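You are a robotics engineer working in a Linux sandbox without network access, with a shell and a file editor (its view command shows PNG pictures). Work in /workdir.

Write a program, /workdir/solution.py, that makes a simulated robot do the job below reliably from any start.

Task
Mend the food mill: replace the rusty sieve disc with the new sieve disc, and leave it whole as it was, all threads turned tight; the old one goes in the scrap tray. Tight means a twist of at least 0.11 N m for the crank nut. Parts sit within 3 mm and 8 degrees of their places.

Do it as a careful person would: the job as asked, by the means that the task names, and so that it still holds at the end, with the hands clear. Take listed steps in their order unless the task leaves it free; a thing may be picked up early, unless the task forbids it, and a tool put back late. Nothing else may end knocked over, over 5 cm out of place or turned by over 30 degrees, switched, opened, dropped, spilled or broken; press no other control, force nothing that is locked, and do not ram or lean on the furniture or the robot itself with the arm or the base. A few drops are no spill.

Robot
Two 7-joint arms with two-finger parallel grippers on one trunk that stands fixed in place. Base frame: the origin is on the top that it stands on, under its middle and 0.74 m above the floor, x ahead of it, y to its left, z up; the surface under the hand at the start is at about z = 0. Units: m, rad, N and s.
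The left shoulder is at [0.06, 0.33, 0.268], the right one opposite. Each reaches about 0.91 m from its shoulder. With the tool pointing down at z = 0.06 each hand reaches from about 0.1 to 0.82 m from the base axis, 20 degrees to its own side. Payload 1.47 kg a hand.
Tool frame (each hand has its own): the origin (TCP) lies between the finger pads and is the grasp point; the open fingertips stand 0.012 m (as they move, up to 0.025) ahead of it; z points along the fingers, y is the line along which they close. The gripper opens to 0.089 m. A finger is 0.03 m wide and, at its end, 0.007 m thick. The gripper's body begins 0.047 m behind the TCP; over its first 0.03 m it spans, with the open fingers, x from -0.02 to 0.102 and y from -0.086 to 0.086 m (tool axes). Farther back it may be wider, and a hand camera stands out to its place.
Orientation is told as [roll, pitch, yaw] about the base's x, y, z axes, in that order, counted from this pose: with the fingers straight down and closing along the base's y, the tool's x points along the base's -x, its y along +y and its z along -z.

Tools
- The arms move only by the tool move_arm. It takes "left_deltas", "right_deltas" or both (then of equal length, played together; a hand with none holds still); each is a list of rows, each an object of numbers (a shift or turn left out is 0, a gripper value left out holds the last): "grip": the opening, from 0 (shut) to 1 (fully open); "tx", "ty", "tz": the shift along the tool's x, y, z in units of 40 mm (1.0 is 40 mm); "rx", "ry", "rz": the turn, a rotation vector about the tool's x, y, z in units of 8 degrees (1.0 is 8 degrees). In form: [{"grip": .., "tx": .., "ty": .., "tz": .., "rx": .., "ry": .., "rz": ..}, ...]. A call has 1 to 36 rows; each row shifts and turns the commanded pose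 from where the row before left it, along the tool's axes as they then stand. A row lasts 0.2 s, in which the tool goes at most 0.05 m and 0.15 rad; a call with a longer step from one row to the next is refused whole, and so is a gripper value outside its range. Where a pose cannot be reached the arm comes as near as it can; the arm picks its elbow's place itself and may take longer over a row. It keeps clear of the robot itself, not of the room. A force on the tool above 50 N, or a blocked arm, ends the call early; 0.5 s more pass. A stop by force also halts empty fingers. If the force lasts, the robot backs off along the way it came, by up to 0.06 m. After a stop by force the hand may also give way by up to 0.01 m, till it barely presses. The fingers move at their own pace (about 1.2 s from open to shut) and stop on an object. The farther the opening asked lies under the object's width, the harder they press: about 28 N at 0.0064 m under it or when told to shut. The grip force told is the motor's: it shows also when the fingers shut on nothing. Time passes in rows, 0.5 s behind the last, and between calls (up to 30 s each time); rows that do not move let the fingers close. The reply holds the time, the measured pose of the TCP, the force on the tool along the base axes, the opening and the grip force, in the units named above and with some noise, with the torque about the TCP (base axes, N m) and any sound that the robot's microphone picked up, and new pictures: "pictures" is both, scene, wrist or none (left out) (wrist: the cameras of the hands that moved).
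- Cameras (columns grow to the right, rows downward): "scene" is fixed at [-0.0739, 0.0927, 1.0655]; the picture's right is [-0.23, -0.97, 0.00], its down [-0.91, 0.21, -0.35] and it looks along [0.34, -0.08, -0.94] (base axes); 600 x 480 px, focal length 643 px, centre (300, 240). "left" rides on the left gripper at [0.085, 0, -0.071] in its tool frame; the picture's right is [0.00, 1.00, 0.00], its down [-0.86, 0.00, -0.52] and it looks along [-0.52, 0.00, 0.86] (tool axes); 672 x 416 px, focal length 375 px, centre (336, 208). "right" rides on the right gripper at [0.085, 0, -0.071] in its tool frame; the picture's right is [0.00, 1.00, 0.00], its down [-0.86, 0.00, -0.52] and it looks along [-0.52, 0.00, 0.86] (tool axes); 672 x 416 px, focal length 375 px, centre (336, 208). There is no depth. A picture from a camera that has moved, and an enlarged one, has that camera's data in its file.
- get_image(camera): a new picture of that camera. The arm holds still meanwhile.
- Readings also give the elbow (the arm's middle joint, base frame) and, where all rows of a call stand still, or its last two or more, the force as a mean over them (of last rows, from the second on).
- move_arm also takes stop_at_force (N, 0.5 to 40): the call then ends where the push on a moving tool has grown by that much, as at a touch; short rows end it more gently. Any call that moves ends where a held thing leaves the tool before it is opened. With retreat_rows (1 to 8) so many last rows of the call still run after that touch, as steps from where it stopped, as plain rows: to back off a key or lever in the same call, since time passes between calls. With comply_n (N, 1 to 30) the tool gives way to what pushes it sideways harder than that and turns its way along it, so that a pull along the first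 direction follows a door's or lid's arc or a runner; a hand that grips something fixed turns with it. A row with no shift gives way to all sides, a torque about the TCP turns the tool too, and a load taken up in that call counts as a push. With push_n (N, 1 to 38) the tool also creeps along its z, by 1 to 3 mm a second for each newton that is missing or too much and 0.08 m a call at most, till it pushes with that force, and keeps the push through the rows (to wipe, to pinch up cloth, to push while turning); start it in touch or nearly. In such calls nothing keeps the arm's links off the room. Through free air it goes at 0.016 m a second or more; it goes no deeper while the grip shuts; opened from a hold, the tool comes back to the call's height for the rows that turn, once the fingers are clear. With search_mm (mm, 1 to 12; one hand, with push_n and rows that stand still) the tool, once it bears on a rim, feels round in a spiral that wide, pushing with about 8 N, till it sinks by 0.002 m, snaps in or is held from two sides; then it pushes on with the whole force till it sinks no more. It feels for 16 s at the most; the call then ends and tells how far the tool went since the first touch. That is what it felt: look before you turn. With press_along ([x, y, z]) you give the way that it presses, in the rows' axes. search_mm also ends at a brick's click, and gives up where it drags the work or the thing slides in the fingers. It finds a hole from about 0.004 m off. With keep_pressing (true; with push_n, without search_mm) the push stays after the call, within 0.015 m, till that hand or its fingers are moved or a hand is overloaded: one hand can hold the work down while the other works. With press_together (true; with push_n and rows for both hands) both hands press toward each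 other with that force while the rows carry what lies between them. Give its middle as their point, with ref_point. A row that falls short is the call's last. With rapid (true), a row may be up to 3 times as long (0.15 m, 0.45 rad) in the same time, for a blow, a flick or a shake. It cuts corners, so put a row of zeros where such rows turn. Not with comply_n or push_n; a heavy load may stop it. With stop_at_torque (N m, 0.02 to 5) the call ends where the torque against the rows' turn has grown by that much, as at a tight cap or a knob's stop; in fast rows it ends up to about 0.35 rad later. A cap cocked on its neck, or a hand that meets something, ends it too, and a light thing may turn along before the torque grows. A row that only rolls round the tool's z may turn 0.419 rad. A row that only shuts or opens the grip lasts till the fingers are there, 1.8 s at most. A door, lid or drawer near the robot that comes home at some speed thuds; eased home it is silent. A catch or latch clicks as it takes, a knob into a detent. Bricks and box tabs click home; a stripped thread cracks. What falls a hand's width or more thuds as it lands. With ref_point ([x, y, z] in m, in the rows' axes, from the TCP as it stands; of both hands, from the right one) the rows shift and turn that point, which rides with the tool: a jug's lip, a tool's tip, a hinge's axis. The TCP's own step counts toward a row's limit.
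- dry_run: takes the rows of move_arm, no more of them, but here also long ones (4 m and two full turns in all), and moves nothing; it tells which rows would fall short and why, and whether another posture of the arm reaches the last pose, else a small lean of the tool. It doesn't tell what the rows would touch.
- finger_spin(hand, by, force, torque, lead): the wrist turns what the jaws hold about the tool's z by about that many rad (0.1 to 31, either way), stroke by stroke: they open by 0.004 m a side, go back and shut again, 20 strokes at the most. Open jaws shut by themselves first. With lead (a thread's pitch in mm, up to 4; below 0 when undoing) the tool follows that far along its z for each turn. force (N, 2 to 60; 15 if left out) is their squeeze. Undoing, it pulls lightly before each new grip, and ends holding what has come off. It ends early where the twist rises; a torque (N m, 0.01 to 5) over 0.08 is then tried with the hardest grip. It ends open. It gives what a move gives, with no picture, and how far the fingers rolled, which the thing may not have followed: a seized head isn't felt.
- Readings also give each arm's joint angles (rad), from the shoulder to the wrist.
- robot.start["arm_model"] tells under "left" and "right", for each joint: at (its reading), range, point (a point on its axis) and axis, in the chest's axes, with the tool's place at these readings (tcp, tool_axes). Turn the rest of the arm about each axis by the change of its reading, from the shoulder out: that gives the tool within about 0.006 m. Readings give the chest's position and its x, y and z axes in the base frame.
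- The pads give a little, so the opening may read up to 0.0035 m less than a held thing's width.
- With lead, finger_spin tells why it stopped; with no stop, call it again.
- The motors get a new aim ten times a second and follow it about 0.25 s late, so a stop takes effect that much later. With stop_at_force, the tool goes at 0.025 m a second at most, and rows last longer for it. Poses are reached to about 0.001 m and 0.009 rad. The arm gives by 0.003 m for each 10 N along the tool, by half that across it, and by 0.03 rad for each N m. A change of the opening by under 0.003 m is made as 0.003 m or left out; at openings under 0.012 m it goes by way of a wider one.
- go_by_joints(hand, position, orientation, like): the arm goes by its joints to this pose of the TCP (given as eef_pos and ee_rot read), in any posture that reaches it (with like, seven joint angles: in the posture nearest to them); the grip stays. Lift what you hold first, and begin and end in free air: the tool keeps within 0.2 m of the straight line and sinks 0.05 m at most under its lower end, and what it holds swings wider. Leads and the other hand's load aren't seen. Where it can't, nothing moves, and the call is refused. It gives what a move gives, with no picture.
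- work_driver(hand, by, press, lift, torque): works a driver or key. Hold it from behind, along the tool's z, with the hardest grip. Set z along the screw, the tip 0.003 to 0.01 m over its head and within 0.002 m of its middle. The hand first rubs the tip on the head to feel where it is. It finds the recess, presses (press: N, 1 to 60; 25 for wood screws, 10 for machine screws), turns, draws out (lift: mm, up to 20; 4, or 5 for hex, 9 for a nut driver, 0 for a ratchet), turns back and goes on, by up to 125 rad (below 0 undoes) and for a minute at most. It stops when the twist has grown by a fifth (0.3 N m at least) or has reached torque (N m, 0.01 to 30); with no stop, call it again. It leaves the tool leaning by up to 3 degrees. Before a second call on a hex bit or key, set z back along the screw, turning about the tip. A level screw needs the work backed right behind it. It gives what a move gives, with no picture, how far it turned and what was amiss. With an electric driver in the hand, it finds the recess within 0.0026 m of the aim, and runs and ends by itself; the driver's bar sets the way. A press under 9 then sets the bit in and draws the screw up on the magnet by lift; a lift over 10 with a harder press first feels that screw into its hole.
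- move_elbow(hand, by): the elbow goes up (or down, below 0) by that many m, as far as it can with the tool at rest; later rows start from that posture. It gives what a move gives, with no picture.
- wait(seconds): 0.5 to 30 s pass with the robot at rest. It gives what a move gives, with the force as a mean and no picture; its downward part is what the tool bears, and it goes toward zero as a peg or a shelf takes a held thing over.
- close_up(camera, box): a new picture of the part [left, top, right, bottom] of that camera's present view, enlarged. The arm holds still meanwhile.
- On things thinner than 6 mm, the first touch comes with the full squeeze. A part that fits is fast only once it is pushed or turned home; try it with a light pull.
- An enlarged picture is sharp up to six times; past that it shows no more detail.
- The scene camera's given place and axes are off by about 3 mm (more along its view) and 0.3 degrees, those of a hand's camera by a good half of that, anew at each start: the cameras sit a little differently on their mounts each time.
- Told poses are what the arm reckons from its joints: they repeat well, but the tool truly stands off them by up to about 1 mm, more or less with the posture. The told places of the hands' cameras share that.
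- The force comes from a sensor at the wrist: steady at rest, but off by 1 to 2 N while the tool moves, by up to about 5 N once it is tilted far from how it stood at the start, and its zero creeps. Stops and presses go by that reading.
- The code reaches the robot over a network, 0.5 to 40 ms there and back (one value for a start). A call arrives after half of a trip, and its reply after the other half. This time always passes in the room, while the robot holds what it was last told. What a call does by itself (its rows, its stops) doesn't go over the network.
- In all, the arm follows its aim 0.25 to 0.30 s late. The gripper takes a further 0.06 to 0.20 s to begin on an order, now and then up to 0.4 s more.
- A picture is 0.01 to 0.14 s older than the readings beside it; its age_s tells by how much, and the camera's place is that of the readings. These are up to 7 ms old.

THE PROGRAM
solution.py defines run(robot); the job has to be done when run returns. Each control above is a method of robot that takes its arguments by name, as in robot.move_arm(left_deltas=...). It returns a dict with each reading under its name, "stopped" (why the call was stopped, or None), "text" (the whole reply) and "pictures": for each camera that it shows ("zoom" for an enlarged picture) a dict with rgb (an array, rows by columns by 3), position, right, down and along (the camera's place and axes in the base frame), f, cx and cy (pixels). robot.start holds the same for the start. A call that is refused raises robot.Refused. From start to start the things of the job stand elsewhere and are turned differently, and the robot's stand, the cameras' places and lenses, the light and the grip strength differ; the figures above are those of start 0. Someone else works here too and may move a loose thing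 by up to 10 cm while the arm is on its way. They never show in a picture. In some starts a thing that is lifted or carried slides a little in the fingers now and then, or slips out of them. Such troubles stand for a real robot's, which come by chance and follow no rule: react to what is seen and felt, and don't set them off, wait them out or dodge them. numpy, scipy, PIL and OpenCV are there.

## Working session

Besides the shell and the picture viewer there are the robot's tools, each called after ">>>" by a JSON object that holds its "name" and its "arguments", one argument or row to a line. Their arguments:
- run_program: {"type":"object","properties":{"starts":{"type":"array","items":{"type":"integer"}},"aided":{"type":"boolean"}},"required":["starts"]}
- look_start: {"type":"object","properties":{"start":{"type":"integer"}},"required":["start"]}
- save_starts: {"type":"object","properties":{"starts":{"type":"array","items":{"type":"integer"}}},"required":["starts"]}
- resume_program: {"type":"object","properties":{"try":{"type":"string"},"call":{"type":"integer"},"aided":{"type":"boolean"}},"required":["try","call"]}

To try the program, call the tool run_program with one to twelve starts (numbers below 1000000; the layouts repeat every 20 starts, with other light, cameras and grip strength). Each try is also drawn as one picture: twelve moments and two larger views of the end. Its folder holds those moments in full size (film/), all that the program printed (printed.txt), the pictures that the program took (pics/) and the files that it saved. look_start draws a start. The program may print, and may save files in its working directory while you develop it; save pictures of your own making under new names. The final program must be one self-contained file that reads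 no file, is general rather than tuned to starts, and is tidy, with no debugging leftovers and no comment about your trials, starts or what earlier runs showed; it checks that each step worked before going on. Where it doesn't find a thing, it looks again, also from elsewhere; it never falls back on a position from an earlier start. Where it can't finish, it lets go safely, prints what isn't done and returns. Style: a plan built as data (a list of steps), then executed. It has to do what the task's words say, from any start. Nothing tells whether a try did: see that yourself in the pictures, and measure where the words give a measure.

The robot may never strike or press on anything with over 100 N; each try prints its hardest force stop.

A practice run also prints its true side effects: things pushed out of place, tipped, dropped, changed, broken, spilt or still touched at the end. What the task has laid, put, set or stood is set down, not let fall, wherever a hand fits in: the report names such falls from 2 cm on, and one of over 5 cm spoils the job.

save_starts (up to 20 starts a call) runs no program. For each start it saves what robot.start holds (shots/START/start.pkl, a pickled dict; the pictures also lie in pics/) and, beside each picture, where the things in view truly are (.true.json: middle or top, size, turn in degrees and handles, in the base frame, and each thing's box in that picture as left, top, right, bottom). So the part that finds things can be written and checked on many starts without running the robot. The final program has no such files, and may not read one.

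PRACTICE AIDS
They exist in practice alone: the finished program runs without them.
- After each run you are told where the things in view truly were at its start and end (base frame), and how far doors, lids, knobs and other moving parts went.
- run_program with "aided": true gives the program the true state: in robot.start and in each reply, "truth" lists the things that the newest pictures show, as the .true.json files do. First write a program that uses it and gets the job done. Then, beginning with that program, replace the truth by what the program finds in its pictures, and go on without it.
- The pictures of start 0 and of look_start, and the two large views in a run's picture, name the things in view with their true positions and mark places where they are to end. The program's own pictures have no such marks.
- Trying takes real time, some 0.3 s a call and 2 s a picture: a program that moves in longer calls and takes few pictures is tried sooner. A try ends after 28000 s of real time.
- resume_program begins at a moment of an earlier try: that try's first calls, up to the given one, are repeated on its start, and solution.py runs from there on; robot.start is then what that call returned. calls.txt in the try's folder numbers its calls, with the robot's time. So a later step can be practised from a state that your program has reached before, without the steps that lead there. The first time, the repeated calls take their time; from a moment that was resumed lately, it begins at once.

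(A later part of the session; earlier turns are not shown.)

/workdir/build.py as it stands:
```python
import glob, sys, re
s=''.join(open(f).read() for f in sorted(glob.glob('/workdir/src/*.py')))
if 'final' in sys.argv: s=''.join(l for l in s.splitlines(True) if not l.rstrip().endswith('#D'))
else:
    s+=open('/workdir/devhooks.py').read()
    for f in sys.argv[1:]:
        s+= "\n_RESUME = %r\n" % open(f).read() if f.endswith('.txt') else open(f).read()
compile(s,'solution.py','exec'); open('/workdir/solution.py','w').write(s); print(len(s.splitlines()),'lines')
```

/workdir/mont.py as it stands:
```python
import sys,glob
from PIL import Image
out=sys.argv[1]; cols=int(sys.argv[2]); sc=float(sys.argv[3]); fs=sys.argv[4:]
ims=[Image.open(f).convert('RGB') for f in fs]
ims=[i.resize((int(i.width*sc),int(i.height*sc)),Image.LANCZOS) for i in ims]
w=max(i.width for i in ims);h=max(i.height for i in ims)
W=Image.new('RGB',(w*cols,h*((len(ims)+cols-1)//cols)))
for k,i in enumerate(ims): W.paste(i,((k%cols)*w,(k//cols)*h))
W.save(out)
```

```bash
cd /workdir && cat src/j_job.py src/k_plan.py; cat devhooks.py xloop.py
```

```text
# ---------------------------------------------------------------- the job

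AIMS = [(0, 0), (1, 0), (-1, 0), (0, 1), (0, -1), (2, 0), (-2, 0)]      # in units of a part's play
TIGHT = 0.165           # the twist that the nut is turned to
DRAG = 0.1              # how far the crank turns along with it at the last


class Job(Handling):
    """The actions that the plan is made of. After trouble and recover, each can be begun again."""

    def over_tray_floor(self, hand):
        """The hand's pose with its part just over the tray's rim, and so that three sides of the tray are in view."""
        pose = self.placing(hand, self.lying[TRAY].p + TRAY_FLOOR * UP)
        return Pose(pose.p + 0.03 * UP - 0.025 * heading(pose.yaw), pose.R)

    def beside_tray(self, hand, target):
        """The nearest pose from which the held part can be brought in level to the target."""
        relief, options = self.relief(), []
        body = np.vstack([hull(0.04), hand.hold.apply(hand.part.shape.cloud[::10])]) @ target.R.T
        for offset in np.vstack([ring(radius, 0.0, 20) for radius in (0.14, 0.17, 0.2)]):
            pose = Pose(target.p + offset, target.R)
            way = [*np.linspace(target.p, pose.p, 4)[1:], *np.linspace(pose.p, pose.raised(0.12).p, 4)[1:]]
            crossing = sum(self.over_tray(point, -hand.part.radius) for point in np.linspace(hand.pose.p, pose.p, 12))
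            cost = 2 * apart(hand.pose.p, pose.p) + 0.7 * crossing + hand.strain(pose) + relief.crowding(np.vstack([body + point for point in way]))
            options.append((cost, (pose, target), pose))
        return self.first_in_reach(hand, options, 4) or target

    def scrap(self, part):
        """Brings the part in low from the side, since it must not fall into the tray, and sets it down there."""
        if self.is_scrapped(part):
            return
        hand = self.fetch(part)
        for _ in range(5):
            hand.travel(self.beside_tray(hand, self.over_tray_floor(hand)))
            self.see_hold(hand, self.look(hand))
            target = self.over_tray_floor(hand)
            hand.go(Pose(at_height(hand.pose.p, target.p[2]), hand.pose.R))
            if not hand.slide(target, 5, slowly=0.001):
                raise Trouble(f'the {part.name} met something on its way to the tray')
            hand.play([STILL])
            view = self.look(hand)
            hold_seen = self.see_hold(hand, view)
            if self.track(hand, view, TRAY) < 0.03:
                break
        else:
            raise Trouble('the tray does not stay in its place')
        self.set_down(hand, self.lying[TRAY].p + TRAY_FLOOR * UP, hold_seen)
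        if not self.is_scrapped(part):
            raise Trouble(f'the {part.name} does not lie in the tray')

    # -------- putting a part on the post

    def seat_of(self, hand, part):
        """Where the held part has to come to lie."""
        if part is CRANK:
            paddle = self.pose_of(PADDLE)
            return Pose.at(at_height(paddle.p, part.seat_z), paddle.yaw + self.seats[CRANK].yaw - self.seats[PADDLE].yaw)
        if part is PADDLE:
            return self.mill @ self.seats[part]
        wrist = hand.side * 2.5 if part is NUT else hand.easy_roll - np.pi
        return Pose.at(at_height(self.mill.p, part.seat_z), hand.yaw_with_wrist(self.mill.p, wrist) + hand.hold.yaw)

    def bring(self, part):
        """Fetches the part, once all that goes under it is in, and holds it over the post; gives the hand and the seat."""
        for lower in STACK[:STACK.index(part)]:
            self.fit(lower)
        hand = self.fetch(part)
        for _ in range(5):
            if not part.is_held_true(hand.hold):
                break
            seat = self.seat_of(hand, part)
            hand.travel(Pose(at_height(seat.p, CLEAR_Z + 0.002), seat.R) @ hand.hold.inverse())
            view = self.look(hand)
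            if not self.see_hold(hand, view):
                break
            if self.track_mill(hand, view) < 0.008 and part.is_held_true(hand.hold):
                if part is CRANK:
                    self.see_in_place(hand, view, PADDLE)
                return hand, self.seat_of(hand, part)
        raise Trouble(f'the {part.name} cannot be brought true over the post')

    def is_seated(self, part):
        return part in self.fitted and self.fitted[part].p[2] < part.seat_z + 0.005

    def fit(self, part):
        """Slides the part onto the post, trying next to the aim where it meets an edge."""
        if self.is_seated(part):
            return
        hand, seat = self.bring(part)
        if not any(self.enter(hand, part, Pose(seat.p + hand.pose.R @ [x, y, 0] * part.play, seat.R)) for x, y in AIMS):
            raise Trouble(f'the {part.name} does not go onto the post')
        if part is CRANK:       # turned to where it stood, with the paddle
            seat = Pose.at(seat.p, (self.mill @ self.seats[part]).yaw + DRAG)
            held = hand.pose @ hand.hold
            hand.go(held.nudged(np.r_[np.zeros(5), wrap(seat.yaw - held.yaw)], np.zeros(3)) @ hand.hold.inverse())
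        hand.let_go()
        self.lose(part, seat)       # until it has been seen there
        hand.rise()
        view = self.look(hand)
        if self.track_mill(hand, view) > 0.015:
            raise Trouble('the mill has moved')
        self.put(part, Pose(at_height(self.mill.p, part.seat_z), seat.R))
        self.see_in_place(hand, view, part, loose=True)
        if not self.is_seated(part):
            raise Trouble(f'the {part.name} stands too high')
        if part is not CRANK:
            self.fitted[part] = Pose.at(part.seat_z * UP, self.fitted[part].yaw)

    def over_entry(self, hand, part, seat):
        """Brings the part to just above where it slides on; gives the hand's pose for the seated part."""
        home = seat @ hand.hold.inverse()
        start = home.raised(part.entry_z - part.seat_z + 0.004)
        if hand.pose.p[2] > start.p[2] + 0.004:
            hand.settle(Pose(at_height(start.p, hand.pose.p[2]), start.R), 0.0015)
            if hand.feel(start, 4, slowly=0.003):
                raise Trouble(f'the {part.name} met something over the post')
        else:
            hand.go(Pose(at_height(hand.pose.p, start.p[2]), hand.pose.R))
        hand.settle(start, 0.4 * part.play)
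        return home

    def enter(self, hand, part, seat):
        """One try at sliding the part down to that seat; tells whether it got there."""
        home = self.over_entry(hand, part, seat)
        depth = part.entry_z - part.seat_z
        note('enter', hand.pose.p, home.p)  #D
        if hand.feel(home.raised(depth - 0.007), 4, slowly=0.02, crawl=0.0015) and hand.pose.p[2] > home.p[2] + depth - 0.004:
            note('stalled', hand.pose.p[2] - home.p[2] - depth, hand.reading('force'))  #D
            return False
        lowest = max(home.p[2], PALM_Z + 0.002)
        hand.slide(Pose(at_height(home.p, lowest - 0.003 * (lowest == home.p[2])), home.R), 5, slowly=0.008)
        note('down', hand.pose.p[2] - lowest, hand.reading('force'))  #D
        if hand.pose.p[2] > lowest + 0.009:       # it may have slid a little in the fingers
            raise Trouble(f'the {part.name} sticks on the post')
        return True

    # -------- the nut

    def start_nut(self):
        """Sets the nut on the post and turns it under a light push; a light pull shows whether its thread has taken."""
        hand, seat = self.bring(NUT)
        if not hand.feel(self.over_entry(hand, NUT, seat), 3, slowly=0.02, crawl=0.0015):
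            raise Trouble('the nut did not meet the post')
        nut = hand.pose @ hand.hold
        note('nut on post', nut.p, hand.reading('force'))  #D
        angles = np.arange(0.135, hand.room_to_turn(-1), 0.135)
        hand.part = None
        self.lose(NUT, nut)         # until it is known to be fast
        hand.play(hand.rows_through([Pose.at(nut.p, nut.yaw - angle) @ hand.hold.inverse() for angle in angles]), push_n=4)
        nut = hand.pose @ hand.hold
        note('first stroke', nut.p, hand.reading('force'), hand.wrist)  #D
        fast = hand.tug()
        del self.lost[NUT]
        if not fast:
            hand.part = NUT
            raise Trouble('the thread does not take')
        self.fitted[NUT], self.free_turn = Pose(nut.p[2] * UP), self.free_turn - angles[-1]
        if hand.pose.tilt > 0.03 or apart(hand.pose.p, nut.p) > 0.0015:
            hand.play([grip_row(hand.opening + 0.012)])
            hand.settle(Pose.at(nut.p - NUT.true_holds[0].pose.p[2] * UP, hand.pose.yaw), 0.0008)
            hand.shut_on(NUT, hand.gripped_width)

    def tighten(self):
        if self.working.opening > self.working.gripped_width + 0.005:
            self.start_nut()
        hand = self.working
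        for _ in range(16):
            self.regrip_nut(hand, -1)
            fast = min(hand.room_to_turn(-1), max(0.0, self.free_turn - 2.3))
            slow = max(0.0, hand.room_to_turn(-1) - fast - 0.1)
            rows = roll_rows(-fast, 0.41, PITCH) + roll_rows(-slow, 0.13, PITCH)
            bears = hand.play(rows + [STILL], stop_at_torque=0.07 if slow else 0.12)
            self.nut_turned(-fast - slow)
            note('do', fast, slow, bears, hand.pose.p, hand.twist, hand.opening, hand.wrist)  #D
            if bears and self.snug(hand):
                hand.let_go()
                return
        raise Trouble('the nut does not get tight')

    def snug(self, hand):
        """Turns on in small steps and reads the twist at rest; tells whether the nut is tight."""
        if hand.room_to_turn(-1) < 1.0:
            self.regrip_nut(hand, -1)
        twists = []
        while len(twists) < 26:
            hand.play(([] if twists else [HOLD_DOWN]) + roll_rows(-0.044, 0.1) + [STILL] * 2)
            twists.append(hand.twist)
            note('snug', hand.twist, hand.opening, hand.reading('force'), hand.pose.p, np.degrees(hand.pose.yaw))  #D
            if twists[-1] >= TIGHT or min(twists[-8:]) >= 0.125 and len(twists) >= 8:
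                return True
            if len(twists) >= 7 and max(twists[-7:]) < 0.04:
                break
        return False

    # -------- at the end, and after trouble

    def inspect(self):
        """Looks from two sides whether every part sits in its place."""
        hand, views = self.working, []
        for turn in (0.0, 1.5 if hand.easy_roll < np.pi else -1.5):
            hand.travel(hand.over(self.mill.p, 0.18, hand.easy_roll + turn), opening=0.06)
            views.append(self.look(hand))
            if self.track_mill(hand, views[-1]) > 0.015:
                raise Trouble('the mill has moved')
        for part in reversed(STACK):
            seat = self.mill @ self.seats[part]
            pose = find_near(views, part, Pose(seat.p, self.pose_of(part).R), self.in_the_way(hand, but=part), loose=True)
            compare(part.name, pose)  #D
            if pose is None or np.linalg.norm(pose.p - seat.p) > 0.004 or pose.tilt > 0.14:
                raise Trouble(f'the {part.name} does not sit in its place')
            self.fitted[part] = self.mill.inverse() @ pose

    def clear_hands(self):
        for hand in (self.left, self.right):
            hand.rest()

    def empty_hands(self):
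        for hand in (self.left, self.right):
            if not hand.part and (hand.opening < 0.036 or hand.reading('finger_force') > 3):
                hand.let_go()
            hand.rise(by_feel=True)
            if hand.part:
                self.park(hand)

    def recover(self):
        """Empties the hands, finds what is lost, and stands every loose part upright on the open table."""
        self.empty_hands()
        for thing in list(self.lost):
            self.seek(thing)
        for part in sorted(set(self.lying) - {TRAY}, key=lambda part: (stands(self.lying[part]), part.radius)):
            self.lay_aside(part)


# ---------------------------------------------------------------- the plan

@dataclass
class Step:
    aim: str
    action: object
    arguments: tuple = ()
    tries: int = 20


PLAN = [
    Step('find the mill, the tray and the new disc', Job.survey, tries=2),
    Step('note how the mill is built', Job.study_mill),
    Step('undo the crank nut and lay it aside', Job.lay_aside, (NUT,)),
    Step('lift the crank off and lay it aside', Job.lay_aside, (CRANK,)),
    Step('lift the paddle out and lay it aside', Job.lay_aside, (PADDLE,)),
    Step('put the rusty disc in the scrap tray', Job.scrap, (OLD_DISC,)),
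    Step('put the new disc in', Job.fit, (NEW_DISC,)),
    Step('put the paddle back', Job.fit, (PADDLE,)),
    Step('put the crank back', Job.fit, (CRANK,)),
    Step('start the crank nut on its thread', Job.start_nut),
    Step('turn the crank nut tight', Job.tighten),
    Step('check that the mill is whole', Job.inspect, tries=2),
    Step('take the hands clear', Job.clear_hands),
]
LAST_RESORT = [
    Step('set down what is held', Job.empty_hands, tries=3),
    Step('take the hands clear', Job.clear_hands, tries=1),
]


def carry_out(job, step):
    """Tries the step, recovering after each trouble; tells whether it is done."""
    for attempt in range(step.tries):
        try:
            if attempt and step in PLAN:
                job.recover()
            note('=====', step.aim); snapshot(job, step, attempt)  #D
            step.action(job, *step.arguments)
            return True
        except Exception as trouble:
            print(f'{step.aim}: {trouble}')
            trace(trouble)  #D
            if isinstance(trouble, Slipped):
                job.lose(trouble.part, trouble.pose)
    return False


def run(robot):
    job = Job(robot)
    for number, step in enumerate(PLAN):
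        if skip(job, number): continue  #D
        if not carry_out(job, step):
            for resort in LAST_RESORT:
                carry_out(job, resort)
            print('Not done: ' + '; '.join(rest.aim for rest in PLAN[number:]))
            return
    print('The mill is mended.')


# ======== development hooks
import pickle as _pk, traceback as _tb, time as _time
np.set_printoptions(suppress=True, precision=4, linewidth=200)
_D = dict(n=0, t=0.0, truth={}, views=[], job=None, maps=[], pics=0)
_NAMES = {'new sieve disc': 'sieve disc', 'paddle': 'mill paddle', 'crank': 'mill crank'}
def _fmt(x):
    if isinstance(x, (float, np.floating)): return round(float(x), 4)
    if isinstance(x, np.ndarray): return x.round(4 if np.abs(x).max() < 1 else 1)
    return x
import builtins as _bi
def note(*a):
    with open('log.txt', 'a') as f: _bi.print(f"  [{_D['n']} {_D['t']:.0f}s]", *map(_fmt, a), file=f)
def print(*a): _bi.print(f"[{_D['n']}]", *a); note('PRINT', *a)
def log_call(link, control, arguments, reply):
    _D['n'] += 1; _D['t'] = reply.get('t', _D['t'])
    if reply.get('stopped') and 'asked' not in reply['stopped']: note('STOP', control, reply['stopped'])
    for k in reply:
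        if 'sound' in k or 'hear' in k: print('SOUND', reply[k])
    if control == 'dry_run' and 'fall short' in reply['text']: note('dry', reply['text'][:230].replace(chr(10), ' '))
    if control == 'get_image': _D['truth'] = {t['name']: t for t in reply.get('truth') or []}
def log_view(job, hand, view):
    _D['job'] = job
    P = lambda p: None if p is None else (p.p.copy(), p.R.copy())
    _D['views'].append(dict(n=_D['n'], hand=hand.name, pose=P(hand.pose), opening=hand.opening, mount=P(hand.mount), tint=hand.palette, part=hand.part and hand.part.name,
                            hold=P(hand.hold), mill=P(job.mill), fitted={k.name: P(v) for k, v in job.fitted.items()}, lying={k.name: P(v) for k, v in job.lying.items()}, truth=_D['truth'], joints=hand.reading('joint angles'), lost={k.name: P(v) for k, v in job.lost.items()}))
    _pk.dump(_D['views'], open('views.pkl', 'wb'))
def log_map(job, spot, cost):
    note('spot', spot, cost)
    im = np.dstack([job.table.known * 200] * 3).astype(np.uint8)
    for c, r in job.footprints(): im[job.table.distance(c) < r] = (200, 100, 0)
    im[job.table.distance(spot) < 0.02] = (0, 0, 255)
    cv2.imwrite(f"map{_D['n']}.png", cv2.resize(im.transpose(1, 0, 2)[::-1, ::-1], None, fx=4, fy=4, interpolation=cv2.INTER_NEAREST))
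def compare(name, pose):
    t = _D['truth'].get(_NAMES.get(name, name))
    if not t or 'centre' not in t or pose is None: return
    off = {'crank': (0.0317, 0, 0.0168), 'paddle': (0.009, 0, 0.034), 'food mill bowl': (-0.0513, 0.0085, 0.059), 'crank nut': (0, 0, 0.0085)}.get(name, (0, 0, 0.01))
    a = np.radians(t['yaw'])
    c = Pose.at(pose.p, a + (0 if name in ('crank', 'paddle', 'food mill bowl') else 0)).apply(off) if name != 'crank' else pose.apply(off)
    note('   truth', name, 'err mm', ((c - t['centre']) * 1e3).round(1), 'yaw', round(np.degrees(pose.yaw), 1), t['yaw'], 'tilt', round(np.degrees(pose.tilt), 1), t['tilt'], 'at', t['centre'])
_run = run
def run(robot):
    try: _run(robot)
    except Exception: _tb.print_exc(); print(_tb.format_exc())
    note('end')
import io as _io, base64 as _b64, zlib as _zl
_THINGS = {t.name: t for t in (TRAY, OLD_DISC, NEW_DISC, PADDLE, CRANK, NUT)}
_RESUME = None
def trace(e):
    if not isinstance(e, Trouble): print(_tb.format_exc())
def snapshot(job, step, attempt=0):
    _D['step'] = step
    class P(_pk.Pickler):
        def persistent_id(self, o):
            if isinstance(o, Thing): return ('T', o.name)
            if isinstance(o, Link): return ('L',)
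            if isinstance(o, Hand): return ('H', o.name)
            if isinstance(o, Pose): return ('P', o.p.tolist(), o.R.tolist())
            if isinstance(o, Table): return ('M', np.packbits(o.known).tobytes())
    f = _io.BytesIO(); P(f).dump((PLAN.index(step) if step in PLAN else -1, _D['n'], job.__dict__, job.left.__dict__, job.right.__dict__))
    open(f"state_{_D['n']}.txt", 'w').write(_b64.b64encode(_zl.compress(f.getvalue())).decode())
def skip(job, number):
    global _RESUME
    if _RESUME is None: return False
    if isinstance(_RESUME, str):
        class U(_pk.Unpickler):
            def persistent_load(self, i):
                if i[0] == 'T': return _THINGS[i[1]]
                if i[0] == 'L': return job.left.link
                if i[0] == 'H': return hands[i[1]]
                if i[0] == 'P': return Pose(np.array(i[1]), np.array(i[2]))
                t = Table(); t.known = np.unpackbits(np.frombuffer(i[1], np.uint8))[:t.known.size].reshape(t.known.shape).astype(bool); return t
        hands = dict(left=job.left, right=job.right)
        _RESUME, _D['n'], j, l, r = U(_io.BytesIO(_zl.decompress(_b64.b64decode(_RESUME)))).load()
        job.__dict__.update(j); job.left.__dict__.update(l); job.right.__dict__.update(r); job.left.table = job.right.table = job.table
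    if number < _RESUME: return True
    _RESUME = None
    return False
_FITS = []
def note_fit(score, count=None, pose=None, rests=True):
    if pose is not None: return _FITS.append((score, count, pose)) if rests else None
    L = sorted(_FITS, key=lambda f: -(f[0] - score) * f[1]); _FITS.clear(); out = []
    for s, c, p in L:
        if all(np.linalg.norm(p.p - q.p) > 0.008 or np.linalg.norm(p.R[:, 2] - q.R[:, 2]) > 0.5 for _, _, q in out): out.append((s, c, p))
    return ' '.join(f"{s:.2f}x{c:.0f}@({p.p[0]:.3f},{p.p[1]:.3f},{p.p[2]:.3f})/{np.degrees(p.tilt):.0f}" for s, c, p in out[:3])

# repeated drops over the mill, for testing the recovery
STACK = (OLD_DISC, PADDLE, CRANK, NUT)
_LOOP, _LOOP_SEED, _LOOP_SPREAD = [NUT] * 3 + [CRANK] * 2 + [PADDLE] * 3 + [OLD_DISC] * 3, 100, 0.025
_done = set()
def _drop(job, part, k):
    if k in _done: return print('CYCLE OK', part.name)
    for upper in reversed(STACK[STACK.index(part) + 1:]): job.lay_aside(upper)
    for lower in STACK[:STACK.index(part)]: job.fit(lower)
    rng = np.random.default_rng(_LOOP_SEED + k + int(abs(job.left.link.robot.start['left_eef_pos'][0] * 1e4 + job.left.link.robot.start['right_eef_pos'][1] * 1e7)))
    hand = job.fetch(part)
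    pose = hand.clear(hand.over(job.mill.p + np.r_[rng.normal(0, _LOOP_SPREAD, 2), 0], 0.1, rng.uniform(1, 5.3)))
    hand.travel(pose.raised(0.03))
    side = rng.normal(0, 0.008, 2) * (rng.random() < 0.5)
    rows = hand.rows_through([Pose(pose.p + np.r_[side * j, 0.03 - 0.0 * j], pose.R) for j in range(1, 5)])
    hand.go(pose); hand.part = None
    hand.play([dict(row, **grip_row(hand.opening + 0.008)) for row in rows[1:]]); hand.play([grip_row(0.0)])
    _done.add(k); raise Slipped(part, hand.pose @ hand.hold)
def _loop(): PLAN[3:] = [Step(f'drop {k} {part.name}', _drop, (part, k), tries=9) for k, part in enumerate(_LOOP)]
_loop()
```

```bash
cd /workdir && cp -r src old/src_v9 && python3 build.py
```

```text
2325 lines
```

>>> {"name": "run_program", "arguments": {
  "starts": [232,233,234,235,236,237,238,239,240,241,242,243],
  "aided": true
}}

```text
start 232: the program ran to its end; ended at 637 s after 331 calls; force stops 0; side effects: none; picture: runs/049_start232/film.png
truly, at the start (base frame, m): food mill bowl middle [0.407, 0.007, 0.059], turned -90.0 degrees; sieve disc middle [0.116, -0.158, 0.01], turned -53.0 degrees; mill paddle middle [0.399, -0.053, 0.07], turned -90.0 degrees; mill crank middle [0.399, -0.077, 0.11], turned -90.0 degrees; crank nut middle [0.399, -0.044, 0.117], turned -90.0 degrees; rusty sieve disc middle [0.399, -0.044, 0.042], turned -90.0 degrees; scrap tray inside top [0.3, 0.27, 0.004], turned -90.0 degrees; scrap tray middle [0.3, 0.27, 0.01], turned -90.0 degrees; leaflet middle [0.649, 0.078, 0.133], turned -97.0 degrees
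truly, at the end (base frame, m): food mill bowl middle [0.407, 0.006, 0.059], turned -92.0 degrees; crank nut middle [0.397, -0.045, 0.117], turned -144.0 degrees; rusty sieve disc middle [0.3, 0.272, 0.014], turned -54.0 degrees; scrap tray inside top [0.3, 0.27, 0.004], turned -90.0 degrees
[331] The mill is mended.

start 233: the program ran to its end; ended at 659 s after 345 calls; force stops 0; side effects: none; picture: runs/049_start233/film.png
truly, at the start (base frame, m): food mill bowl middle [0.283, -0.035, 0.059], turned -79.0 degrees; sieve disc middle [0.287, -0.333, 0.01], turned -138.0 degrees; mill paddle middle [0.285, -0.095, 0.07], turned -79.0 degrees; mill crank middle [0.29, -0.119, 0.11], turned -79.0 degrees; crank nut middle [0.284, -0.087, 0.117], turned -79.0 degrees; rusty sieve disc middle [0.284, -0.087, 0.042], turned -79.0 degrees; scrap tray inside top [0.25, 0.27, 0.004], turned -90.0 degrees; leaflet middle [0.56, 0.083, 0.133], turned -101.0 degrees; scrap tray middle [0.25, 0.27, 0.01], turned -90.0 degrees
truly, at the end (base frame, m): food mill bowl middle [0.282, -0.037, 0.059], turned -79.0 degrees; sieve disc middle [0.284, -0.09, 0.042], turned -89.0 degrees; mill paddle middle [0.286, -0.097, 0.07], turned -78.0 degrees; mill crank middle [0.29, -0.12, 0.11], turned -81.0 degrees; crank nut middle [0.284, -0.089, 0.117], turned -96.0 degrees; rusty sieve disc middle [0.251, 0.27, 0.014], turned -53.0 degrees; scrap tray inside top [0.25, 0.27, 0.004], turned -90.0 degrees
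[345] The mill is mended.

start 234: the program ran to its end; ended at 662 s after 341 calls; force stops 0; side effects: none; picture: runs/049_start234/film.png
truly, at the start (base frame, m): food mill bowl middle [0.251, -0.002, 0.059], turned -91.0 degrees; sieve disc middle [0.272, -0.299, 0.01], turned -34.0 degrees; mill paddle middle [0.24, -0.062, 0.07], turned -91.0 degrees; mill crank middle [0.24, -0.085, 0.11], turned -91.0 degrees; crank nut middle [0.241, -0.053, 0.117], turned -91.0 degrees; rusty sieve disc middle [0.241, -0.053, 0.042], turned -91.0 degrees; scrap tray inside top [0.3, 0.27, 0.004], turned -90.0 degrees; leaflet middle [0.569, -0.094, 0.133], turned -78.0 degrees; scrap tray middle [0.3, 0.27, 0.01], turned -90.0 degrees
truly, at the end (base frame, m): food mill bowl middle [0.249, -0.004, 0.059], turned -94.0 degrees; sieve disc middle [0.237, -0.055, 0.042], turned 16.0 degrees; mill paddle middle [0.237, -0.062, 0.07], turned -93.0 degrees; mill crank middle [0.235, -0.086, 0.11], turned -95.0 degrees; crank nut middle [0.237, -0.054, 0.117], turned -168.0 degrees; rusty sieve disc middle [0.3, 0.271, 0.014], turned -51.0 degrees; scrap tray inside top [0.3, 0.27, 0.004], turned -90.0 degrees
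[341] The mill is mended.

start 235: the program ran to its end; ended at 633 s after 328 calls; force stops 0; side effects: none; picture: runs/049_start235/film.png
truly, at the start (base frame, m): food mill bowl middle [0.348, 0.002, 0.059], turned -69.0 degrees; sieve disc middle [0.224, -0.271, 0.01], turned -151.0 degrees; mill paddle middle [0.361, -0.058, 0.07], turned -69.0 degrees; mill crank middle [0.37, -0.079, 0.11], turned -69.0 degrees; crank nut middle [0.358, -0.049, 0.117], turned -69.0 degrees; rusty sieve disc middle [0.358, -0.049, 0.042], turned -69.0 degrees; scrap tray inside top [0.3, 0.27, 0.004], turned -90.0 degrees; leaflet middle [0.65, -0.02, 0.133], turned -96.0 degrees; scrap tray middle [0.3, 0.27, 0.01], turned -90.0 degrees
truly, at the end (base frame, m): food mill bowl middle [0.346, 0.0, 0.059], turned -69.0 degrees; sieve disc middle [0.356, -0.051, 0.042], turned -126.0 degrees; mill paddle middle [0.36, -0.058, 0.07], turned -65.0 degrees; mill crank middle [0.37, -0.079, 0.11], turned -66.0 degrees; crank nut middle [0.357, -0.051, 0.117], turned 93.0 degrees; rusty sieve disc middle [0.3, 0.27, 0.014], turned -31.0 degrees; scrap tray inside top [0.3, 0.27, 0.004], turned -90.0 degrees
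[328] The mill is mended.

start 236: the program ran to its end; ended at 876 s after 431 calls; force stops 0; side effects: none; picture: runs/049_start236/film.png
truly, at the start (base frame, m): food mill bowl middle [0.39, -0.142, 0.059], turned -94.0 degrees; sieve disc middle [0.292, -0.42, 0.01], turned -130.0 degrees; mill paddle middle [0.377, -0.201, 0.07], turned -94.0 degrees; mill crank middle [0.376, -0.225, 0.11], turned -94.0 degrees; crank nut middle [0.378, -0.192, 0.117], turned -94.0 degrees; rusty sieve disc middle [0.378, -0.192, 0.042], turned -94.0 degrees; leaflet middle [0.621, -0.137, 0.133], turned -92.0 degrees; scrap tray middle [0.25, 0.17, 0.01], turned -90.0 degrees
truly, at the end (base frame, m): food mill bowl middle [0.389, -0.145, 0.059], turned -97.0 degrees; sieve disc middle [0.374, -0.195, 0.042], turned -92.0 degrees; mill paddle middle [0.373, -0.203, 0.07], turned -96.0 degrees; mill crank middle [0.37, -0.227, 0.11], turned -98.0 degrees; crank nut middle [0.374, -0.195, 0.117], turned 17.0 degrees; rusty sieve disc middle [0.25, 0.17, 0.014], turned -28.0 degrees; scrap tray inside top [0.25, 0.17, 0.004], turned -90.0 degrees
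[169] put the rusty disc in the scrap tray: the rusty sieve disc slipped out of the fingers
[184] put the rusty disc in the scrap tray: the rusty sieve disc is not where it was expected
[200] put the rusty disc in the scrap tray: the rusty sieve disc is not where it was expected
[216] put the rusty disc in the scrap tray: the rusty sieve disc is not where it was expected
[231] put the rusty disc in the scrap tray: the rusty sieve disc is not where it was expected
[247] put the rusty disc in the scrap tray: the rusty sieve disc is not where it was expected
[262] put the rusty disc in the scrap tray: the rusty sieve disc is not where it was expected
[431] The mill is mended.

start 237: the program ran to its end; ended at 832 s after 418 calls; force stops 0; side effects: none; picture: runs/049_start237/film.png
truly, at the start (base frame, m): food mill bowl middle [0.205, -0.037, 0.059], turned -84.0 degrees; sieve disc middle [0.202, -0.295, 0.01], turned -111.0 degrees; mill paddle middle [0.202, -0.097, 0.07], turned -84.0 degrees; mill crank middle [0.205, -0.121, 0.11], turned -84.0 degrees; crank nut middle [0.202, -0.089, 0.117], turned -84.0 degrees; rusty sieve disc middle [0.202, -0.089, 0.042], turned -84.0 degrees; scrap tray inside top [0.25, 0.22, 0.004], turned -90.0 degrees; leaflet middle [0.549, 0.059, 0.133], turned -98.0 degrees
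truly, at the end (base frame, m): food mill bowl middle [0.206, -0.038, 0.059], turned -86.0 degrees; rusty sieve disc middle [0.249, 0.22, 0.014], turned -42.0 degrees; scrap tray inside top [0.25, 0.22, 0.004], turned -90.0 degrees
[226] put the paddle back: the paddle slipped out of the fingers
[270] put the crank back: the crank slipped out of the fingers
[309] put the crank back: the crank did not come to stand
[418] The mill is mended.

start 238: the program ran to its end; ended at 669 s after 344 calls; force stops 0; side effects: none; picture: runs/049_start238/film.png
truly, at the start (base frame, m): food mill bowl middle [0.397, 0.076, 0.059], turned -104.0 degrees; sieve disc middle [0.161, -0.181, 0.01], turned -31.0 degrees; mill paddle middle [0.374, 0.02, 0.07], turned -104.0 degrees; mill crank middle [0.369, -0.003, 0.11], turned -104.0 degrees; crank nut middle [0.377, 0.028, 0.117], turned -104.0 degrees; rusty sieve disc middle [0.377, 0.028, 0.042], turned -104.0 degrees; scrap tray inside top [0.3, 0.37, 0.004], turned -90.0 degrees; leaflet middle [0.653, 0.132, 0.133], turned -93.0 degrees; scrap tray middle [0.3, 0.37, 0.01], turned -90.0 degrees
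truly, at the end (base frame, m): food mill bowl middle [0.399, 0.076, 0.059], turned -103.0 degrees; sieve disc middle [0.379, 0.027, 0.042], turned -37.0 degrees; mill paddle middle [0.378, 0.02, 0.07], turned -102.0 degrees; mill crank middle [0.374, -0.003, 0.111], turned -102.0 degrees; crank nut middle [0.379, 0.028, 0.117], turned -154.0 degrees; rusty sieve disc middle [0.3, 0.37, 0.014], turned -51.0 degrees; scrap tray inside top [0.3, 0.37, 0.004], turned -90.0 degrees; scrap tray middle [0.3, 0.37, 0.01], turned -90.0 degrees
[344] The mill is mended.

start 239: the program ran to its end; ended at 719 s after 371 calls; force stops 0; side effects: none; picture: runs/049_start239/film.png
truly, at the start (base frame, m): food mill bowl middle [0.212, -0.048, 0.059], turned -103.0 degrees; sieve disc middle [0.37, -0.336, 0.01], turned -23.0 degrees; mill paddle middle [0.189, -0.105, 0.07], turned -103.0 degrees; mill crank middle [0.185, -0.128, 0.11], turned -103.0 degrees; crank nut middle [0.192, -0.096, 0.117], turned -103.0 degrees; rusty sieve disc middle [0.192, -0.096, 0.042], turned -103.0 degrees; scrap tray inside top [0.25, 0.22, 0.004], turned -90.0 degrees; leaflet middle [0.535, -0.015, 0.133], turned -88.0 degrees; scrap tray middle [0.25, 0.22, 0.01], turned -90.0 degrees
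truly, at the end (base frame, m): food mill bowl middle [0.211, -0.049, 0.059], turned -106.0 degrees; rusty sieve disc middle [0.249, 0.222, 0.014], turned -74.0 degrees; scrap tray inside top [0.25, 0.22, 0.004], turned -90.0 degrees
[267] put the crank back: the crank met something over the post
[371] The mill is mended.

start 240: the program ran to its end; ended at 876 s after 427 calls; force stops 0; side effects: none; picture: runs/049_start240/film.png
truly, at the start (base frame, m): food mill bowl middle [0.265, -0.015, 0.059], turned -142.0 degrees; sieve disc middle [0.349, -0.301, 0.01], turned -163.0 degrees; mill paddle middle [0.212, -0.045, 0.07], turned -142.0 degrees; mill crank middle [0.193, -0.059, 0.11], turned -142.0 degrees; crank nut middle [0.219, -0.04, 0.117], turned -142.0 degrees; rusty sieve disc middle [0.219, -0.04, 0.042], turned -142.0 degrees; scrap tray inside top [0.3, 0.27, 0.004], turned -90.0 degrees; leaflet middle [0.572, -0.148, 0.133], turned -88.0 degrees; scrap tray middle [0.3, 0.27, 0.01], turned -90.0 degrees
truly, at the end (base frame, m): food mill bowl middle [0.265, -0.016, 0.059], turned -146.0 degrees; sieve disc middle [0.218, -0.039, 0.042], turned -127.0 degrees; mill paddle middle [0.211, -0.043, 0.07], turned -146.0 degrees; rusty sieve disc middle [0.3, 0.267, 0.014], turned -45.0 degrees; scrap tray inside top [0.3, 0.27, 0.004], turned -90.0 degrees
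[114] lift the crank off and lay it aside: the crank slipped out of the fingers
[167] lift the crank off and lay it aside: the crank did not come to stand
[244] put the rusty disc in the scrap tray: the rusty sieve disc slipped out of the fingers
[427] The mill is mended.

start 241: the program ran to its end; ended at 618 s after 316 calls; force stops 0; side effects: none; picture: runs/049_start241/film.png
truly, at the start (base frame, m): food mill bowl middle [0.208, -0.015, 0.059], turned -85.0 degrees; sieve disc middle [0.336, -0.268, 0.01], turned 176.0 degrees; mill paddle middle [0.203, -0.075, 0.07], turned -85.0 degrees; mill crank middle [0.206, -0.099, 0.11], turned -85.0 degrees; crank nut middle [0.203, -0.066, 0.117], turned -85.0 degrees; rusty sieve disc middle [0.203, -0.066, 0.042], turned -85.0 degrees; scrap tray inside top [0.3, 0.27, 0.004], turned -90.0 degrees; leaflet middle [0.601, 0.019, 0.133], turned -109.0 degrees; scrap tray middle [0.3, 0.27, 0.01], turned -90.0 degrees
truly, at the end (base frame, m): food mill bowl middle [0.207, -0.017, 0.059], turned -86.0 degrees; sieve disc middle [0.202, -0.069, 0.042], turned -135.0 degrees; mill paddle middle [0.203, -0.077, 0.07], turned -84.0 degrees; mill crank middle [0.205, -0.1, 0.11], turned -86.0 degrees; rusty sieve disc middle [0.3, 0.272, 0.014], turned -31.0 degrees; scrap tray inside top [0.3, 0.27, 0.004], turned -90.0 degrees
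[316] The mill is mended.

start 242: the program ran to its end; ended at 746 s after 393 calls; force stops 0; side effects: none; picture: runs/049_start242/film.png
truly, at the start (base frame, m): food mill bowl middle [0.318, -0.039, 0.059], turned -91.0 degrees; sieve disc middle [0.332, -0.313, 0.01], turned 16.0 degrees; mill paddle middle [0.309, -0.098, 0.07], turned -91.0 degrees; mill crank middle [0.309, -0.122, 0.11], turned -91.0 degrees; crank nut middle [0.309, -0.09, 0.117], turned -91.0 degrees; rusty sieve disc middle [0.309, -0.09, 0.042], turned -91.0 degrees; scrap tray inside top [0.25, 0.32, 0.004], turned -90.0 degrees; leaflet middle [0.592, -0.04, 0.133], turned -96.0 degrees; scrap tray middle [0.25, 0.32, 0.01], turned -90.0 degrees
truly, at the end (base frame, m): food mill bowl middle [0.322, -0.044, 0.059], turned -93.0 degrees; rusty sieve disc middle [0.251, 0.323, 0.014], turned -47.0 degrees; scrap tray inside top [0.25, 0.32, 0.004], turned -90.0 degrees
[135] lift the paddle out and lay it aside: the paddle slipped out of the fingers
[272] put the paddle back: the paddle sticks on the post
[393] The mill is mended.

start 243: the program ran to its end; ended at 628 s after 323 calls; force stops 0; side effects: none; picture: runs/049_start243/film.png
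truly, at the start (base frame, m): food mill bowl middle [0.247, -0.044, 0.059], turned -110.0 degrees; sieve disc middle [0.303, -0.353, 0.01], turned -136.0 degrees; mill paddle middle [0.219, -0.097, 0.07], turned -110.0 degrees; mill crank middle [0.211, -0.119, 0.11], turned -110.0 degrees; crank nut middle [0.222, -0.089, 0.117], turned -110.0 degrees; rusty sieve disc middle [0.222, -0.089, 0.042], turned -110.0 degrees; scrap tray inside top [0.3, 0.27, 0.004], turned -90.0 degrees; leaflet middle [0.608, -0.1, 0.133], turned -75.0 degrees; scrap tray middle [0.3, 0.27, 0.01], turned -90.0 degrees
truly, at the end (base frame, m): food mill bowl middle [0.244, -0.047, 0.059], turned -111.0 degrees; sieve disc middle [0.217, -0.092, 0.042], turned -75.0 degrees; mill paddle middle [0.214, -0.099, 0.07], turned -115.0 degrees; mill crank middle [0.204, -0.12, 0.11], turned -117.0 degrees; crank nut middle [0.217, -0.092, 0.117], turned -178.0 degrees; rusty sieve disc middle [0.3, 0.271, 0.014], turned -55.0 degrees; scrap tray inside top [0.3, 0.27, 0.004], turned -90.0 degrees
[323] The mill is mended.
```

```bash
cd /workdir; cat lg.sh; ./lg.sh 049_start236 160 300 | cut -c1-260
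```

```text
#!/bin/bash
# lg.sh run from to [width]
awk -v a=$2 -v b=$3 '{match($0,/\[[0-9]+/); n=substr($0,RSTART+1,RLENGTH-1)+0; if(n>=a&&n<=b) print}' runs/$1/log.txt | sed 's/array//g; s/np.float64//g; s/  */ /g' | cut -c1-${4:-170}
 [161 300s] rim 0.8457 [ 0.3743 -0.1938 0. ]
 [161 300s] truth food mill bowl err mm [-1.6 -0.2 -0. ] yaw -94.2 -94.0 tilt 0.0 0 at [0.388, -0.143, 0.059]
 [164 307s] near rusty sieve disc 0.4981 [ 374.4 -193.9 32. ] -94.1531 [0. 0. 0.] 1
 [164 307s] truth rusty sieve disc err mm [-1.6 0.1 -0. ] yaw -94.2 -94.0 tilt 0.0 0 at [0.376, -0.194, 0.042]
 [167 314s] chosen left 0.0527 35 0 [0.2539 0.1704 0.0439] [-0. 0.0573 -0. ] 5.3976
 [168 314s] chosen left 0.6345 60 0 [0.254 0.1954 0.0739] [-0. 0.0573 -0. ] 5.3155
 [169 316s] STOP move_arm stopped in row 6 (left hand): the held thing left the tool; the commanded pose is now the measured one
 [169 316s] PRINT put the rusty disc in the scrap tray: the rusty sieve disc slipped out of the fingers
 [176 327s] anchors 0
 [176 327s] anchors 4217
 [176 327s] fallen rusty sieve disc 0.82x389@(0.309,-0.042,0.003)/4 0.26x327@(0.309,-0.042,0.006)/176 -0.15x152@(0.374,-0.192,0.032)/177
 [176 327s] truth rusty sieve disc err mm [-0.9 -0.3 -0.7] yaw -170.2 -76.0 tilt 4.3 3 at [0.31, -0.042, 0.014]
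 [176 327s] ===== put the rusty disc in the scrap tray
 [177 327s] chosen left 0.1882 19 0 [ 0.3091 -0.0423 0.032 ] [0. 0. 0.] 0.7031
 [181 340s] standing rusty sieve disc [(0.53, ([ 0.31 , -0.042, 0. ]), 1.0), (0.56, ([ 0.31 , -0.042, 0. ]), 1.0)]
 [181 340s] truth rusty sieve disc err mm [-0.2 -0.1 -4. ] yaw 0.0 -76.0 tilt 0.0 3 at [0.31, -0.042, 0.014]
 [184 344s] near rusty sieve disc 0.3599 [310.2 -42.1 0. ] -170.214 [0. 0. 0.] 1
 [184 344s] PRINT put the rusty disc in the scrap tray: the rusty sieve disc is not where it was expected
 [191 360s] anchors 0
 [191 360s] anchors 3811
 [191 360s] fallen rusty sieve disc 0.82x390@(0.309,-0.042,0.003)/4 0.24x334@(0.309,-0.042,0.006)/176 0.03x223@(0.374,-0.192,0.034)/180
 [191 360s] truth rusty sieve disc err mm [-0.9 -0.3 -1.1] yaw 134.5 -76.0 tilt 3.9 3 at [0.31, -0.042, 0.014]
 [191 360s] ===== put the rusty disc in the scrap tray
 [192 360s] chosen left 0.2854 18 0 [ 0.3091 -0.0423 0.032 ] [ 0. 0. -0.] 0.6358
 [196 378s] standing rusty sieve disc [(0.55, ([ 0.31 , -0.042, 0. ]), 1.0)]
 [196 378s] truth rusty sieve disc err mm [-0.1 -0.1 -4. ] yaw 134.5 -76.0 tilt 0.0 3 at [0.31, -0.042, 0.014]
 [200 383s] near rusty sieve disc 0.3762 [310.3 -41.9 0. ] 134.4996 [0. 0. 0.] 1
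 [200 383s] PRINT put the rusty disc in the scrap tray: the rusty sieve disc is not where it was expected
 [207 400s] anchors 0
 [207 400s] anchors 3794
 [207 400s] fallen rusty sieve disc 0.82x395@(0.309,-0.043,0.003)/4 0.25x335@(0.309,-0.042,0.006)/176 0.02x224@(0.374,-0.193,0.034)/179
 [207 400s] truth rusty sieve disc err mm [-1. -0.5 -1.2] yaw 134.4 -76.0 tilt 3.9 3 at [0.31, -0.042, 0.014]
 [207 400s] ===== put the rusty disc in the scrap tray
 [208 400s] chosen left 0.2897 18 0 [ 0.309 -0.0425 0.032 ] [0. 0. 0.] 0.6353
 [212 417s] standing rusty sieve disc [(0.55, ([ 0.31 , -0.042, 0. ]), 1.0)]
 [212 417s] truth rusty sieve disc err mm [-0.2 0. -4. ] yaw 134.4 -76.0 tilt 0.0 3 at [0.31, -0.042, 0.014]
 [216 423s] near rusty sieve disc 0.3628 [310.3 -42.1 0. ] 134.4406 [0. 0. 0.] 1
 [216 423s] PRINT put the rusty disc in the scrap tray: the rusty sieve disc is not where it was expected
 [223 439s] anchors 0
 [223 439s] anchors 3743
 [223 439s] fallen rusty sieve disc 0.83x391@(0.309,-0.043,0.003)/4 0.25x339@(0.309,-0.042,0.006)/176 0.03x195@(0.374,-0.193,0.033)/177
 [223 439s] truth rusty sieve disc err mm [-1.1 -0.5 -1. ] yaw 134.4 -76.0 tilt 3.9 3 at [0.31, -0.042, 0.014]
 [223 439s] ===== put the rusty disc in the scrap tray
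 [224 439s] chosen left 0.2866 18 0 [ 0.3089 -0.0425 0.032 ] [ 0. 0. -0.] 0.6343
 [228 456s] standing rusty sieve disc [(0.57, ([ 0.31 , -0.042, 0. ]), 1.0)]
 [228 456s] truth rusty sieve disc err mm [ 0.1 0.2 -4. ] yaw 134.4 -76.0 tilt 0.0 3 at [0.31, -0.042, 0.014]
 [231 460s] near rusty sieve disc 0.3728 [310.1 -41.9 0. ] 134.3703 [0. 0. 0.] 1
 [231 460s] PRINT put the rusty disc in the scrap tray: the rusty sieve disc is not where it was expected
 [238 477s] anchors 0
 [238 477s] anchors 3932
 [238 477s] fallen rusty sieve disc 0.82x392@(0.309,-0.042,0.003)/4 0.24x328@(0.309,-0.042,0.006)/176 -0.01x218@(0.374,-0.193,0.033)/178
 [238 477s] truth rusty sieve disc err mm [-0.9 -0.4 -1.2] yaw 137.7 -76.0 tilt 4.1 3 at [0.31, -0.042, 0.014]
 [238 477s] ===== put the rusty disc in the scrap tray
 [239 477s] chosen left 0.254 19 0 [ 0.3091 -0.0424 0.032 ] [0. 0. 0.] 0.6919
 [243 494s] standing rusty sieve disc [(0.51, ([ 0.31 , -0.042, 0. ]), 1.0), (0.56, ([ 0.31 , -0.042, 0. ]), 1.0)]
 [243 494s] truth rusty sieve disc err mm [ 0. 0. -4.] yaw 0.0 -76.0 tilt 0.0 3 at [0.31, -0.042, 0.014]
 [247 500s] near rusty sieve disc 0.3755 [310.1 -42.1 0. ] 137.7031 [0. 0. 0.] 1
 [247 500s] PRINT put the rusty disc in the scrap tray: the rusty sieve disc is not where it was expected
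 [254 516s] anchors 0
 [254 516s] anchors 3755
 [254 516s] fallen rusty sieve disc 0.83x392@(0.309,-0.042,0.003)/4 0.24x332@(0.309,-0.042,0.006)/176 -0.02x226@(0.374,-0.193,0.033)/178
 [254 516s] truth rusty sieve disc err mm [-1.1 -0.4 -1.1] yaw -55.9 -76.0 tilt 4.2 3 at [0.31, -0.042, 0.014]
 [254 516s] ===== put the rusty disc in the scrap tray
 [255 516s] chosen left 0.2983 18 0 [ 0.3089 -0.0424 0.032 ] [0. 0. 0.] 0.6044
 [259 534s] standing rusty sieve disc [(0.55, ([ 0.31 , -0.042, 0. ]), 1.0)]
 [259 534s] truth rusty sieve disc err mm [-0.1 -0.2 -4. ] yaw -55.9 -76.0 tilt 0.0 3 at [0.31, -0.042, 0.014]
 [262 538s] near rusty sieve disc 0.3703 [310.2 -42.3 0. ] -55.8972 [0. 0. 0.] 1
 [262 538s] PRINT put the rusty disc in the scrap tray: the rusty sieve disc is not where it was expected
 [269 554s] anchors 0
 [269 554s] anchors 3767
 [269 554s] fallen rusty sieve disc 0.83x393@(0.309,-0.042,0.003)/4 0.25x339@(0.309,-0.042,0.006)/176 0.02x219@(0.374,-0.193,0.034)/178
 [269 554s] truth rusty sieve disc err mm [-1. -0.4 -1. ] yaw -55.9 -76.0 tilt 4.0 3 at [0.31, -0.042, 0.014]
 [269 554s] ===== put the rusty disc in the scrap tray
 [270 554s] chosen left 0.2984 18 0 [ 0.309 -0.0424 0.032 ] [ 0. 0. -0.] 0.604
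 [274 572s] standing rusty sieve disc [(0.53, ([ 0.31 , -0.042, 0. ]), 1.0)]
 [274 572s] truth rusty sieve disc err mm [-0.1 -0.3 -4. ] yaw -55.9 -76.0 tilt 0.0 3 at [0.31, -0.042, 0.014]
 [278 578s] near rusty sieve disc 0.3913 [310.3 -41.9 0. ] -55.9085 [0. 0. 0.] 1
 [278 578s] truth rusty sieve disc err mm [ 0.3 0.1 -4. ] yaw -55.9 -76.0 tilt 0.0 3 at [0.31, -0.042, 0.014]
 [281 582s] chosen left 0.18 35 0 [0.2541 0.1697 0.0376] [-0.1146 -0.1146 0. ] 0.8992
 [282 582s] chosen left 0.2092 60 0 [0.2296 0.1645 0.0676] [-0.1146 -0.1146 0. ] 0.9819
 [286 591s] held rusty sieve disc 0.3285 [ 0.3 0.1 -33.3] [-0.1608 0.2737 0. ] -0.0003 | 0.7967 [ -0.4 0.7 -29.3] [ 2. -3.3 0. ] 0.0194
 [286 591s] truth rusty sieve disc err mm [-0.2 0.3 0.3] yaw -22.5 -44.0 tilt 4.1 4 at [0.261, -0.033, 0.048]
 [287 591s] chosen left 0.2315 35 0 [0.2563 0.1704 0.0332] [0.2 3.8 0. ] 1.3414
 [292 602s] held rusty sieve disc 0.709 [ -0.5 0.7 -29.4] [ 1.8 -3.5 0. ] 0.0081 | 0.7091 [ -0.5 0.7 -29.4] [ 1.8 -3.5 0. ] 0.0081
 [292 602s] truth rusty sieve disc err mm [-0.7 0.1 0.4] yaw 3.6 -18.0 tilt 0.2 0 at [0.234, 0.154, 0.043]
 [292 602s] standing scrap tray [(0.94, ([0.249, 0.17 , 0. ]), 0.9361702127659575)]
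 [292 602s] truth scrap tray err mm [-0.9 0.1 0. ] yaw 0.2 -90.0 tilt 0.0 0 at [0.25, 0.17, 0.01]
 [293 602s] chosen left 0.2338 35 0 [0.2518 0.1705 0.0333] [ 0.5 3.9 -0. ] 1.1921
 [295 607s] contact True 0.0002 0.2808
 [298 610s] standing rusty sieve disc [(0.76, ([0.249, 0.17 , 0.004]), 1.0)]
 [298 610s] truth rusty sieve disc err mm [-0.6 -0.4 0. ] yaw -5.7 -28.0 tilt 0.0 0 at [0.25, 0.17, 0.014]
 [298 610s] ===== put the new disc in
```

```bash
cd /workdir && python3 yaws.py 049; cat f.sh lastv.py ends.sh
```

```text
49_start232 paddle: +0 +6 +5 crank: +6 +3 | bowl (-2, array([ 0., -1.,  0.]))
49_start233 paddle: +2 +2 +1 crank: +2 -2 | bowl (0, array([-1., -2.,  0.]))
49_start234 paddle: +0 +4 +1 crank: +3 -1 | bowl (-3, array([-2., -2.,  0.]))
49_start235 paddle: +8 +7 +4 crank: +7 +3 | bowl (0, array([-2., -2.,  0.]))
49_start236 paddle: +3 +3 +1 crank: +3 -1 | bowl (-3, array([-1., -3.,  0.]))
49_start237 paddle: +1 +2 -1 crank: +2 -2 | bowl (-2, array([ 1., -1.,  0.]))
49_start238 paddle: +0 +5 +1 crank: +5 +1 | bowl (1, array([2., 0., 0.]))
49_start239 paddle: +1 +2 -1 crank: +2 -3 | bowl (-3, array([-1., -1.,  0.]))
49_start240 paddle: +0 +4 +0 crank: +3 -2 | bowl (-4, array([ 0., -1.,  0.]))
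49_start241 paddle: +1 +3 +2 crank: +3 +0 | bowl (-1, array([-1., -2.,  0.]))
49_start242 paddle: +0 +3 -2 crank: +3 -3 | bowl (-2, array([ 4., -5.,  0.]))
49_start243 paddle: +0 +2 -4 crank: +2 -6 | bowl (-1, array([-3., -3.,  0.]))
#!/bin/bash
./lg.sh $1 $2 $3 ${4:-170} | grep -v "truth food\|handle\|rim \|tug\|undo \|snug\|anchors\|ground\| dry "
# lastv.py run:n ...   the view logged at or before call n, with the beliefs drawn
from t7 import *
ims=[]; sc=float(os.environ.get('S',0.65))
for a in sys.argv[1:]:
    run,ns=a.split(':'); V=runviews(G,run)
    for n in map(int,ns.split(',')):
        v=V(max(k for k in V.ns if k<=n)); it=[(k.shape,p) for k,p in v.lying.items()]+([(v.part.shape,v.hand_pose@v.hold)] if v.part else [])
        im=draw(v,it if os.environ.get('D','1')=='1' else []); cv2.putText(im,f"{run[4:]} {v.e['n']}",(5,20),0,0.6,(255,255,255),2); ims.append(im)
sheet(ims,int(os.environ.get('C',3)),scale=sc)
#!/bin/bash
# ends.sh run : montage of the last picture of each try
python3 mont.py a.png 4 0.7 $(for d in runs/$1_start*; do ls $d/pics/*.png | sort -t/ -k4 -V | tail -1; done)
ls -d runs/$1_start* | tr '\n' ' '
```

```bash
cd /workdir && export OMP_NUM_THREADS=1 OPENBLAS_NUM_THREADS=1; python3 lastv.py 049_start236:172,176,184,278 && cat t7.py | head -60
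```

```text
from dev import *
import sys
G={'note':note}; G.update(compare=lambda *a:0); exec(src(),G); globals().update({k:v for k,v in G.items() if k[0]!='_'})
def others(v,part): return [(k.shape,v.mill@p) for k,p in v.fitted.items() if k is not part]+[(k.shape,p) for k,p in v.lying.items() if k is not part]+[(RIM,v.mill)]
TN={NEW_DISC:'sieve disc',PADDLE:'mill paddle',CRANK:'mill crank',NUT:'crank nut',OLD_DISC:'rusty sieve disc'}
CASES=[('030_start4',(194,196,198),NEW_DISC),('030_start4',(200,202,204),CRANK),('030_start4',(200,202,204),PADDLE),('030_start4',(223,225,227),NUT)]
if __name__=='__main__':
  ims=[]
  for run,ns,part in CASES:
    V=runviews(G,run); vs=[V(n) for n in ns if n in V.E]; t0=time.time()
    t=next(v.truth[TN[part]] for v in vs if TN[part] in v.truth)
    pose=find_fallen(vs,part,vs[0].hand_pose.p,0.22,vs[0].mill,others(vs[0],part))
    print(part.name,len(vs),t['centre'],t['tilt'],'->',pose and (pose.apply(part.shape.middle),np.degrees(pose.tilt)),round(time.time()-t0,1),'s')
    ims.append(draw(vs[1],[(part.shape,pose)],2,crop=(t['centre'],(390,330))))
  sheet(ims,4)
```

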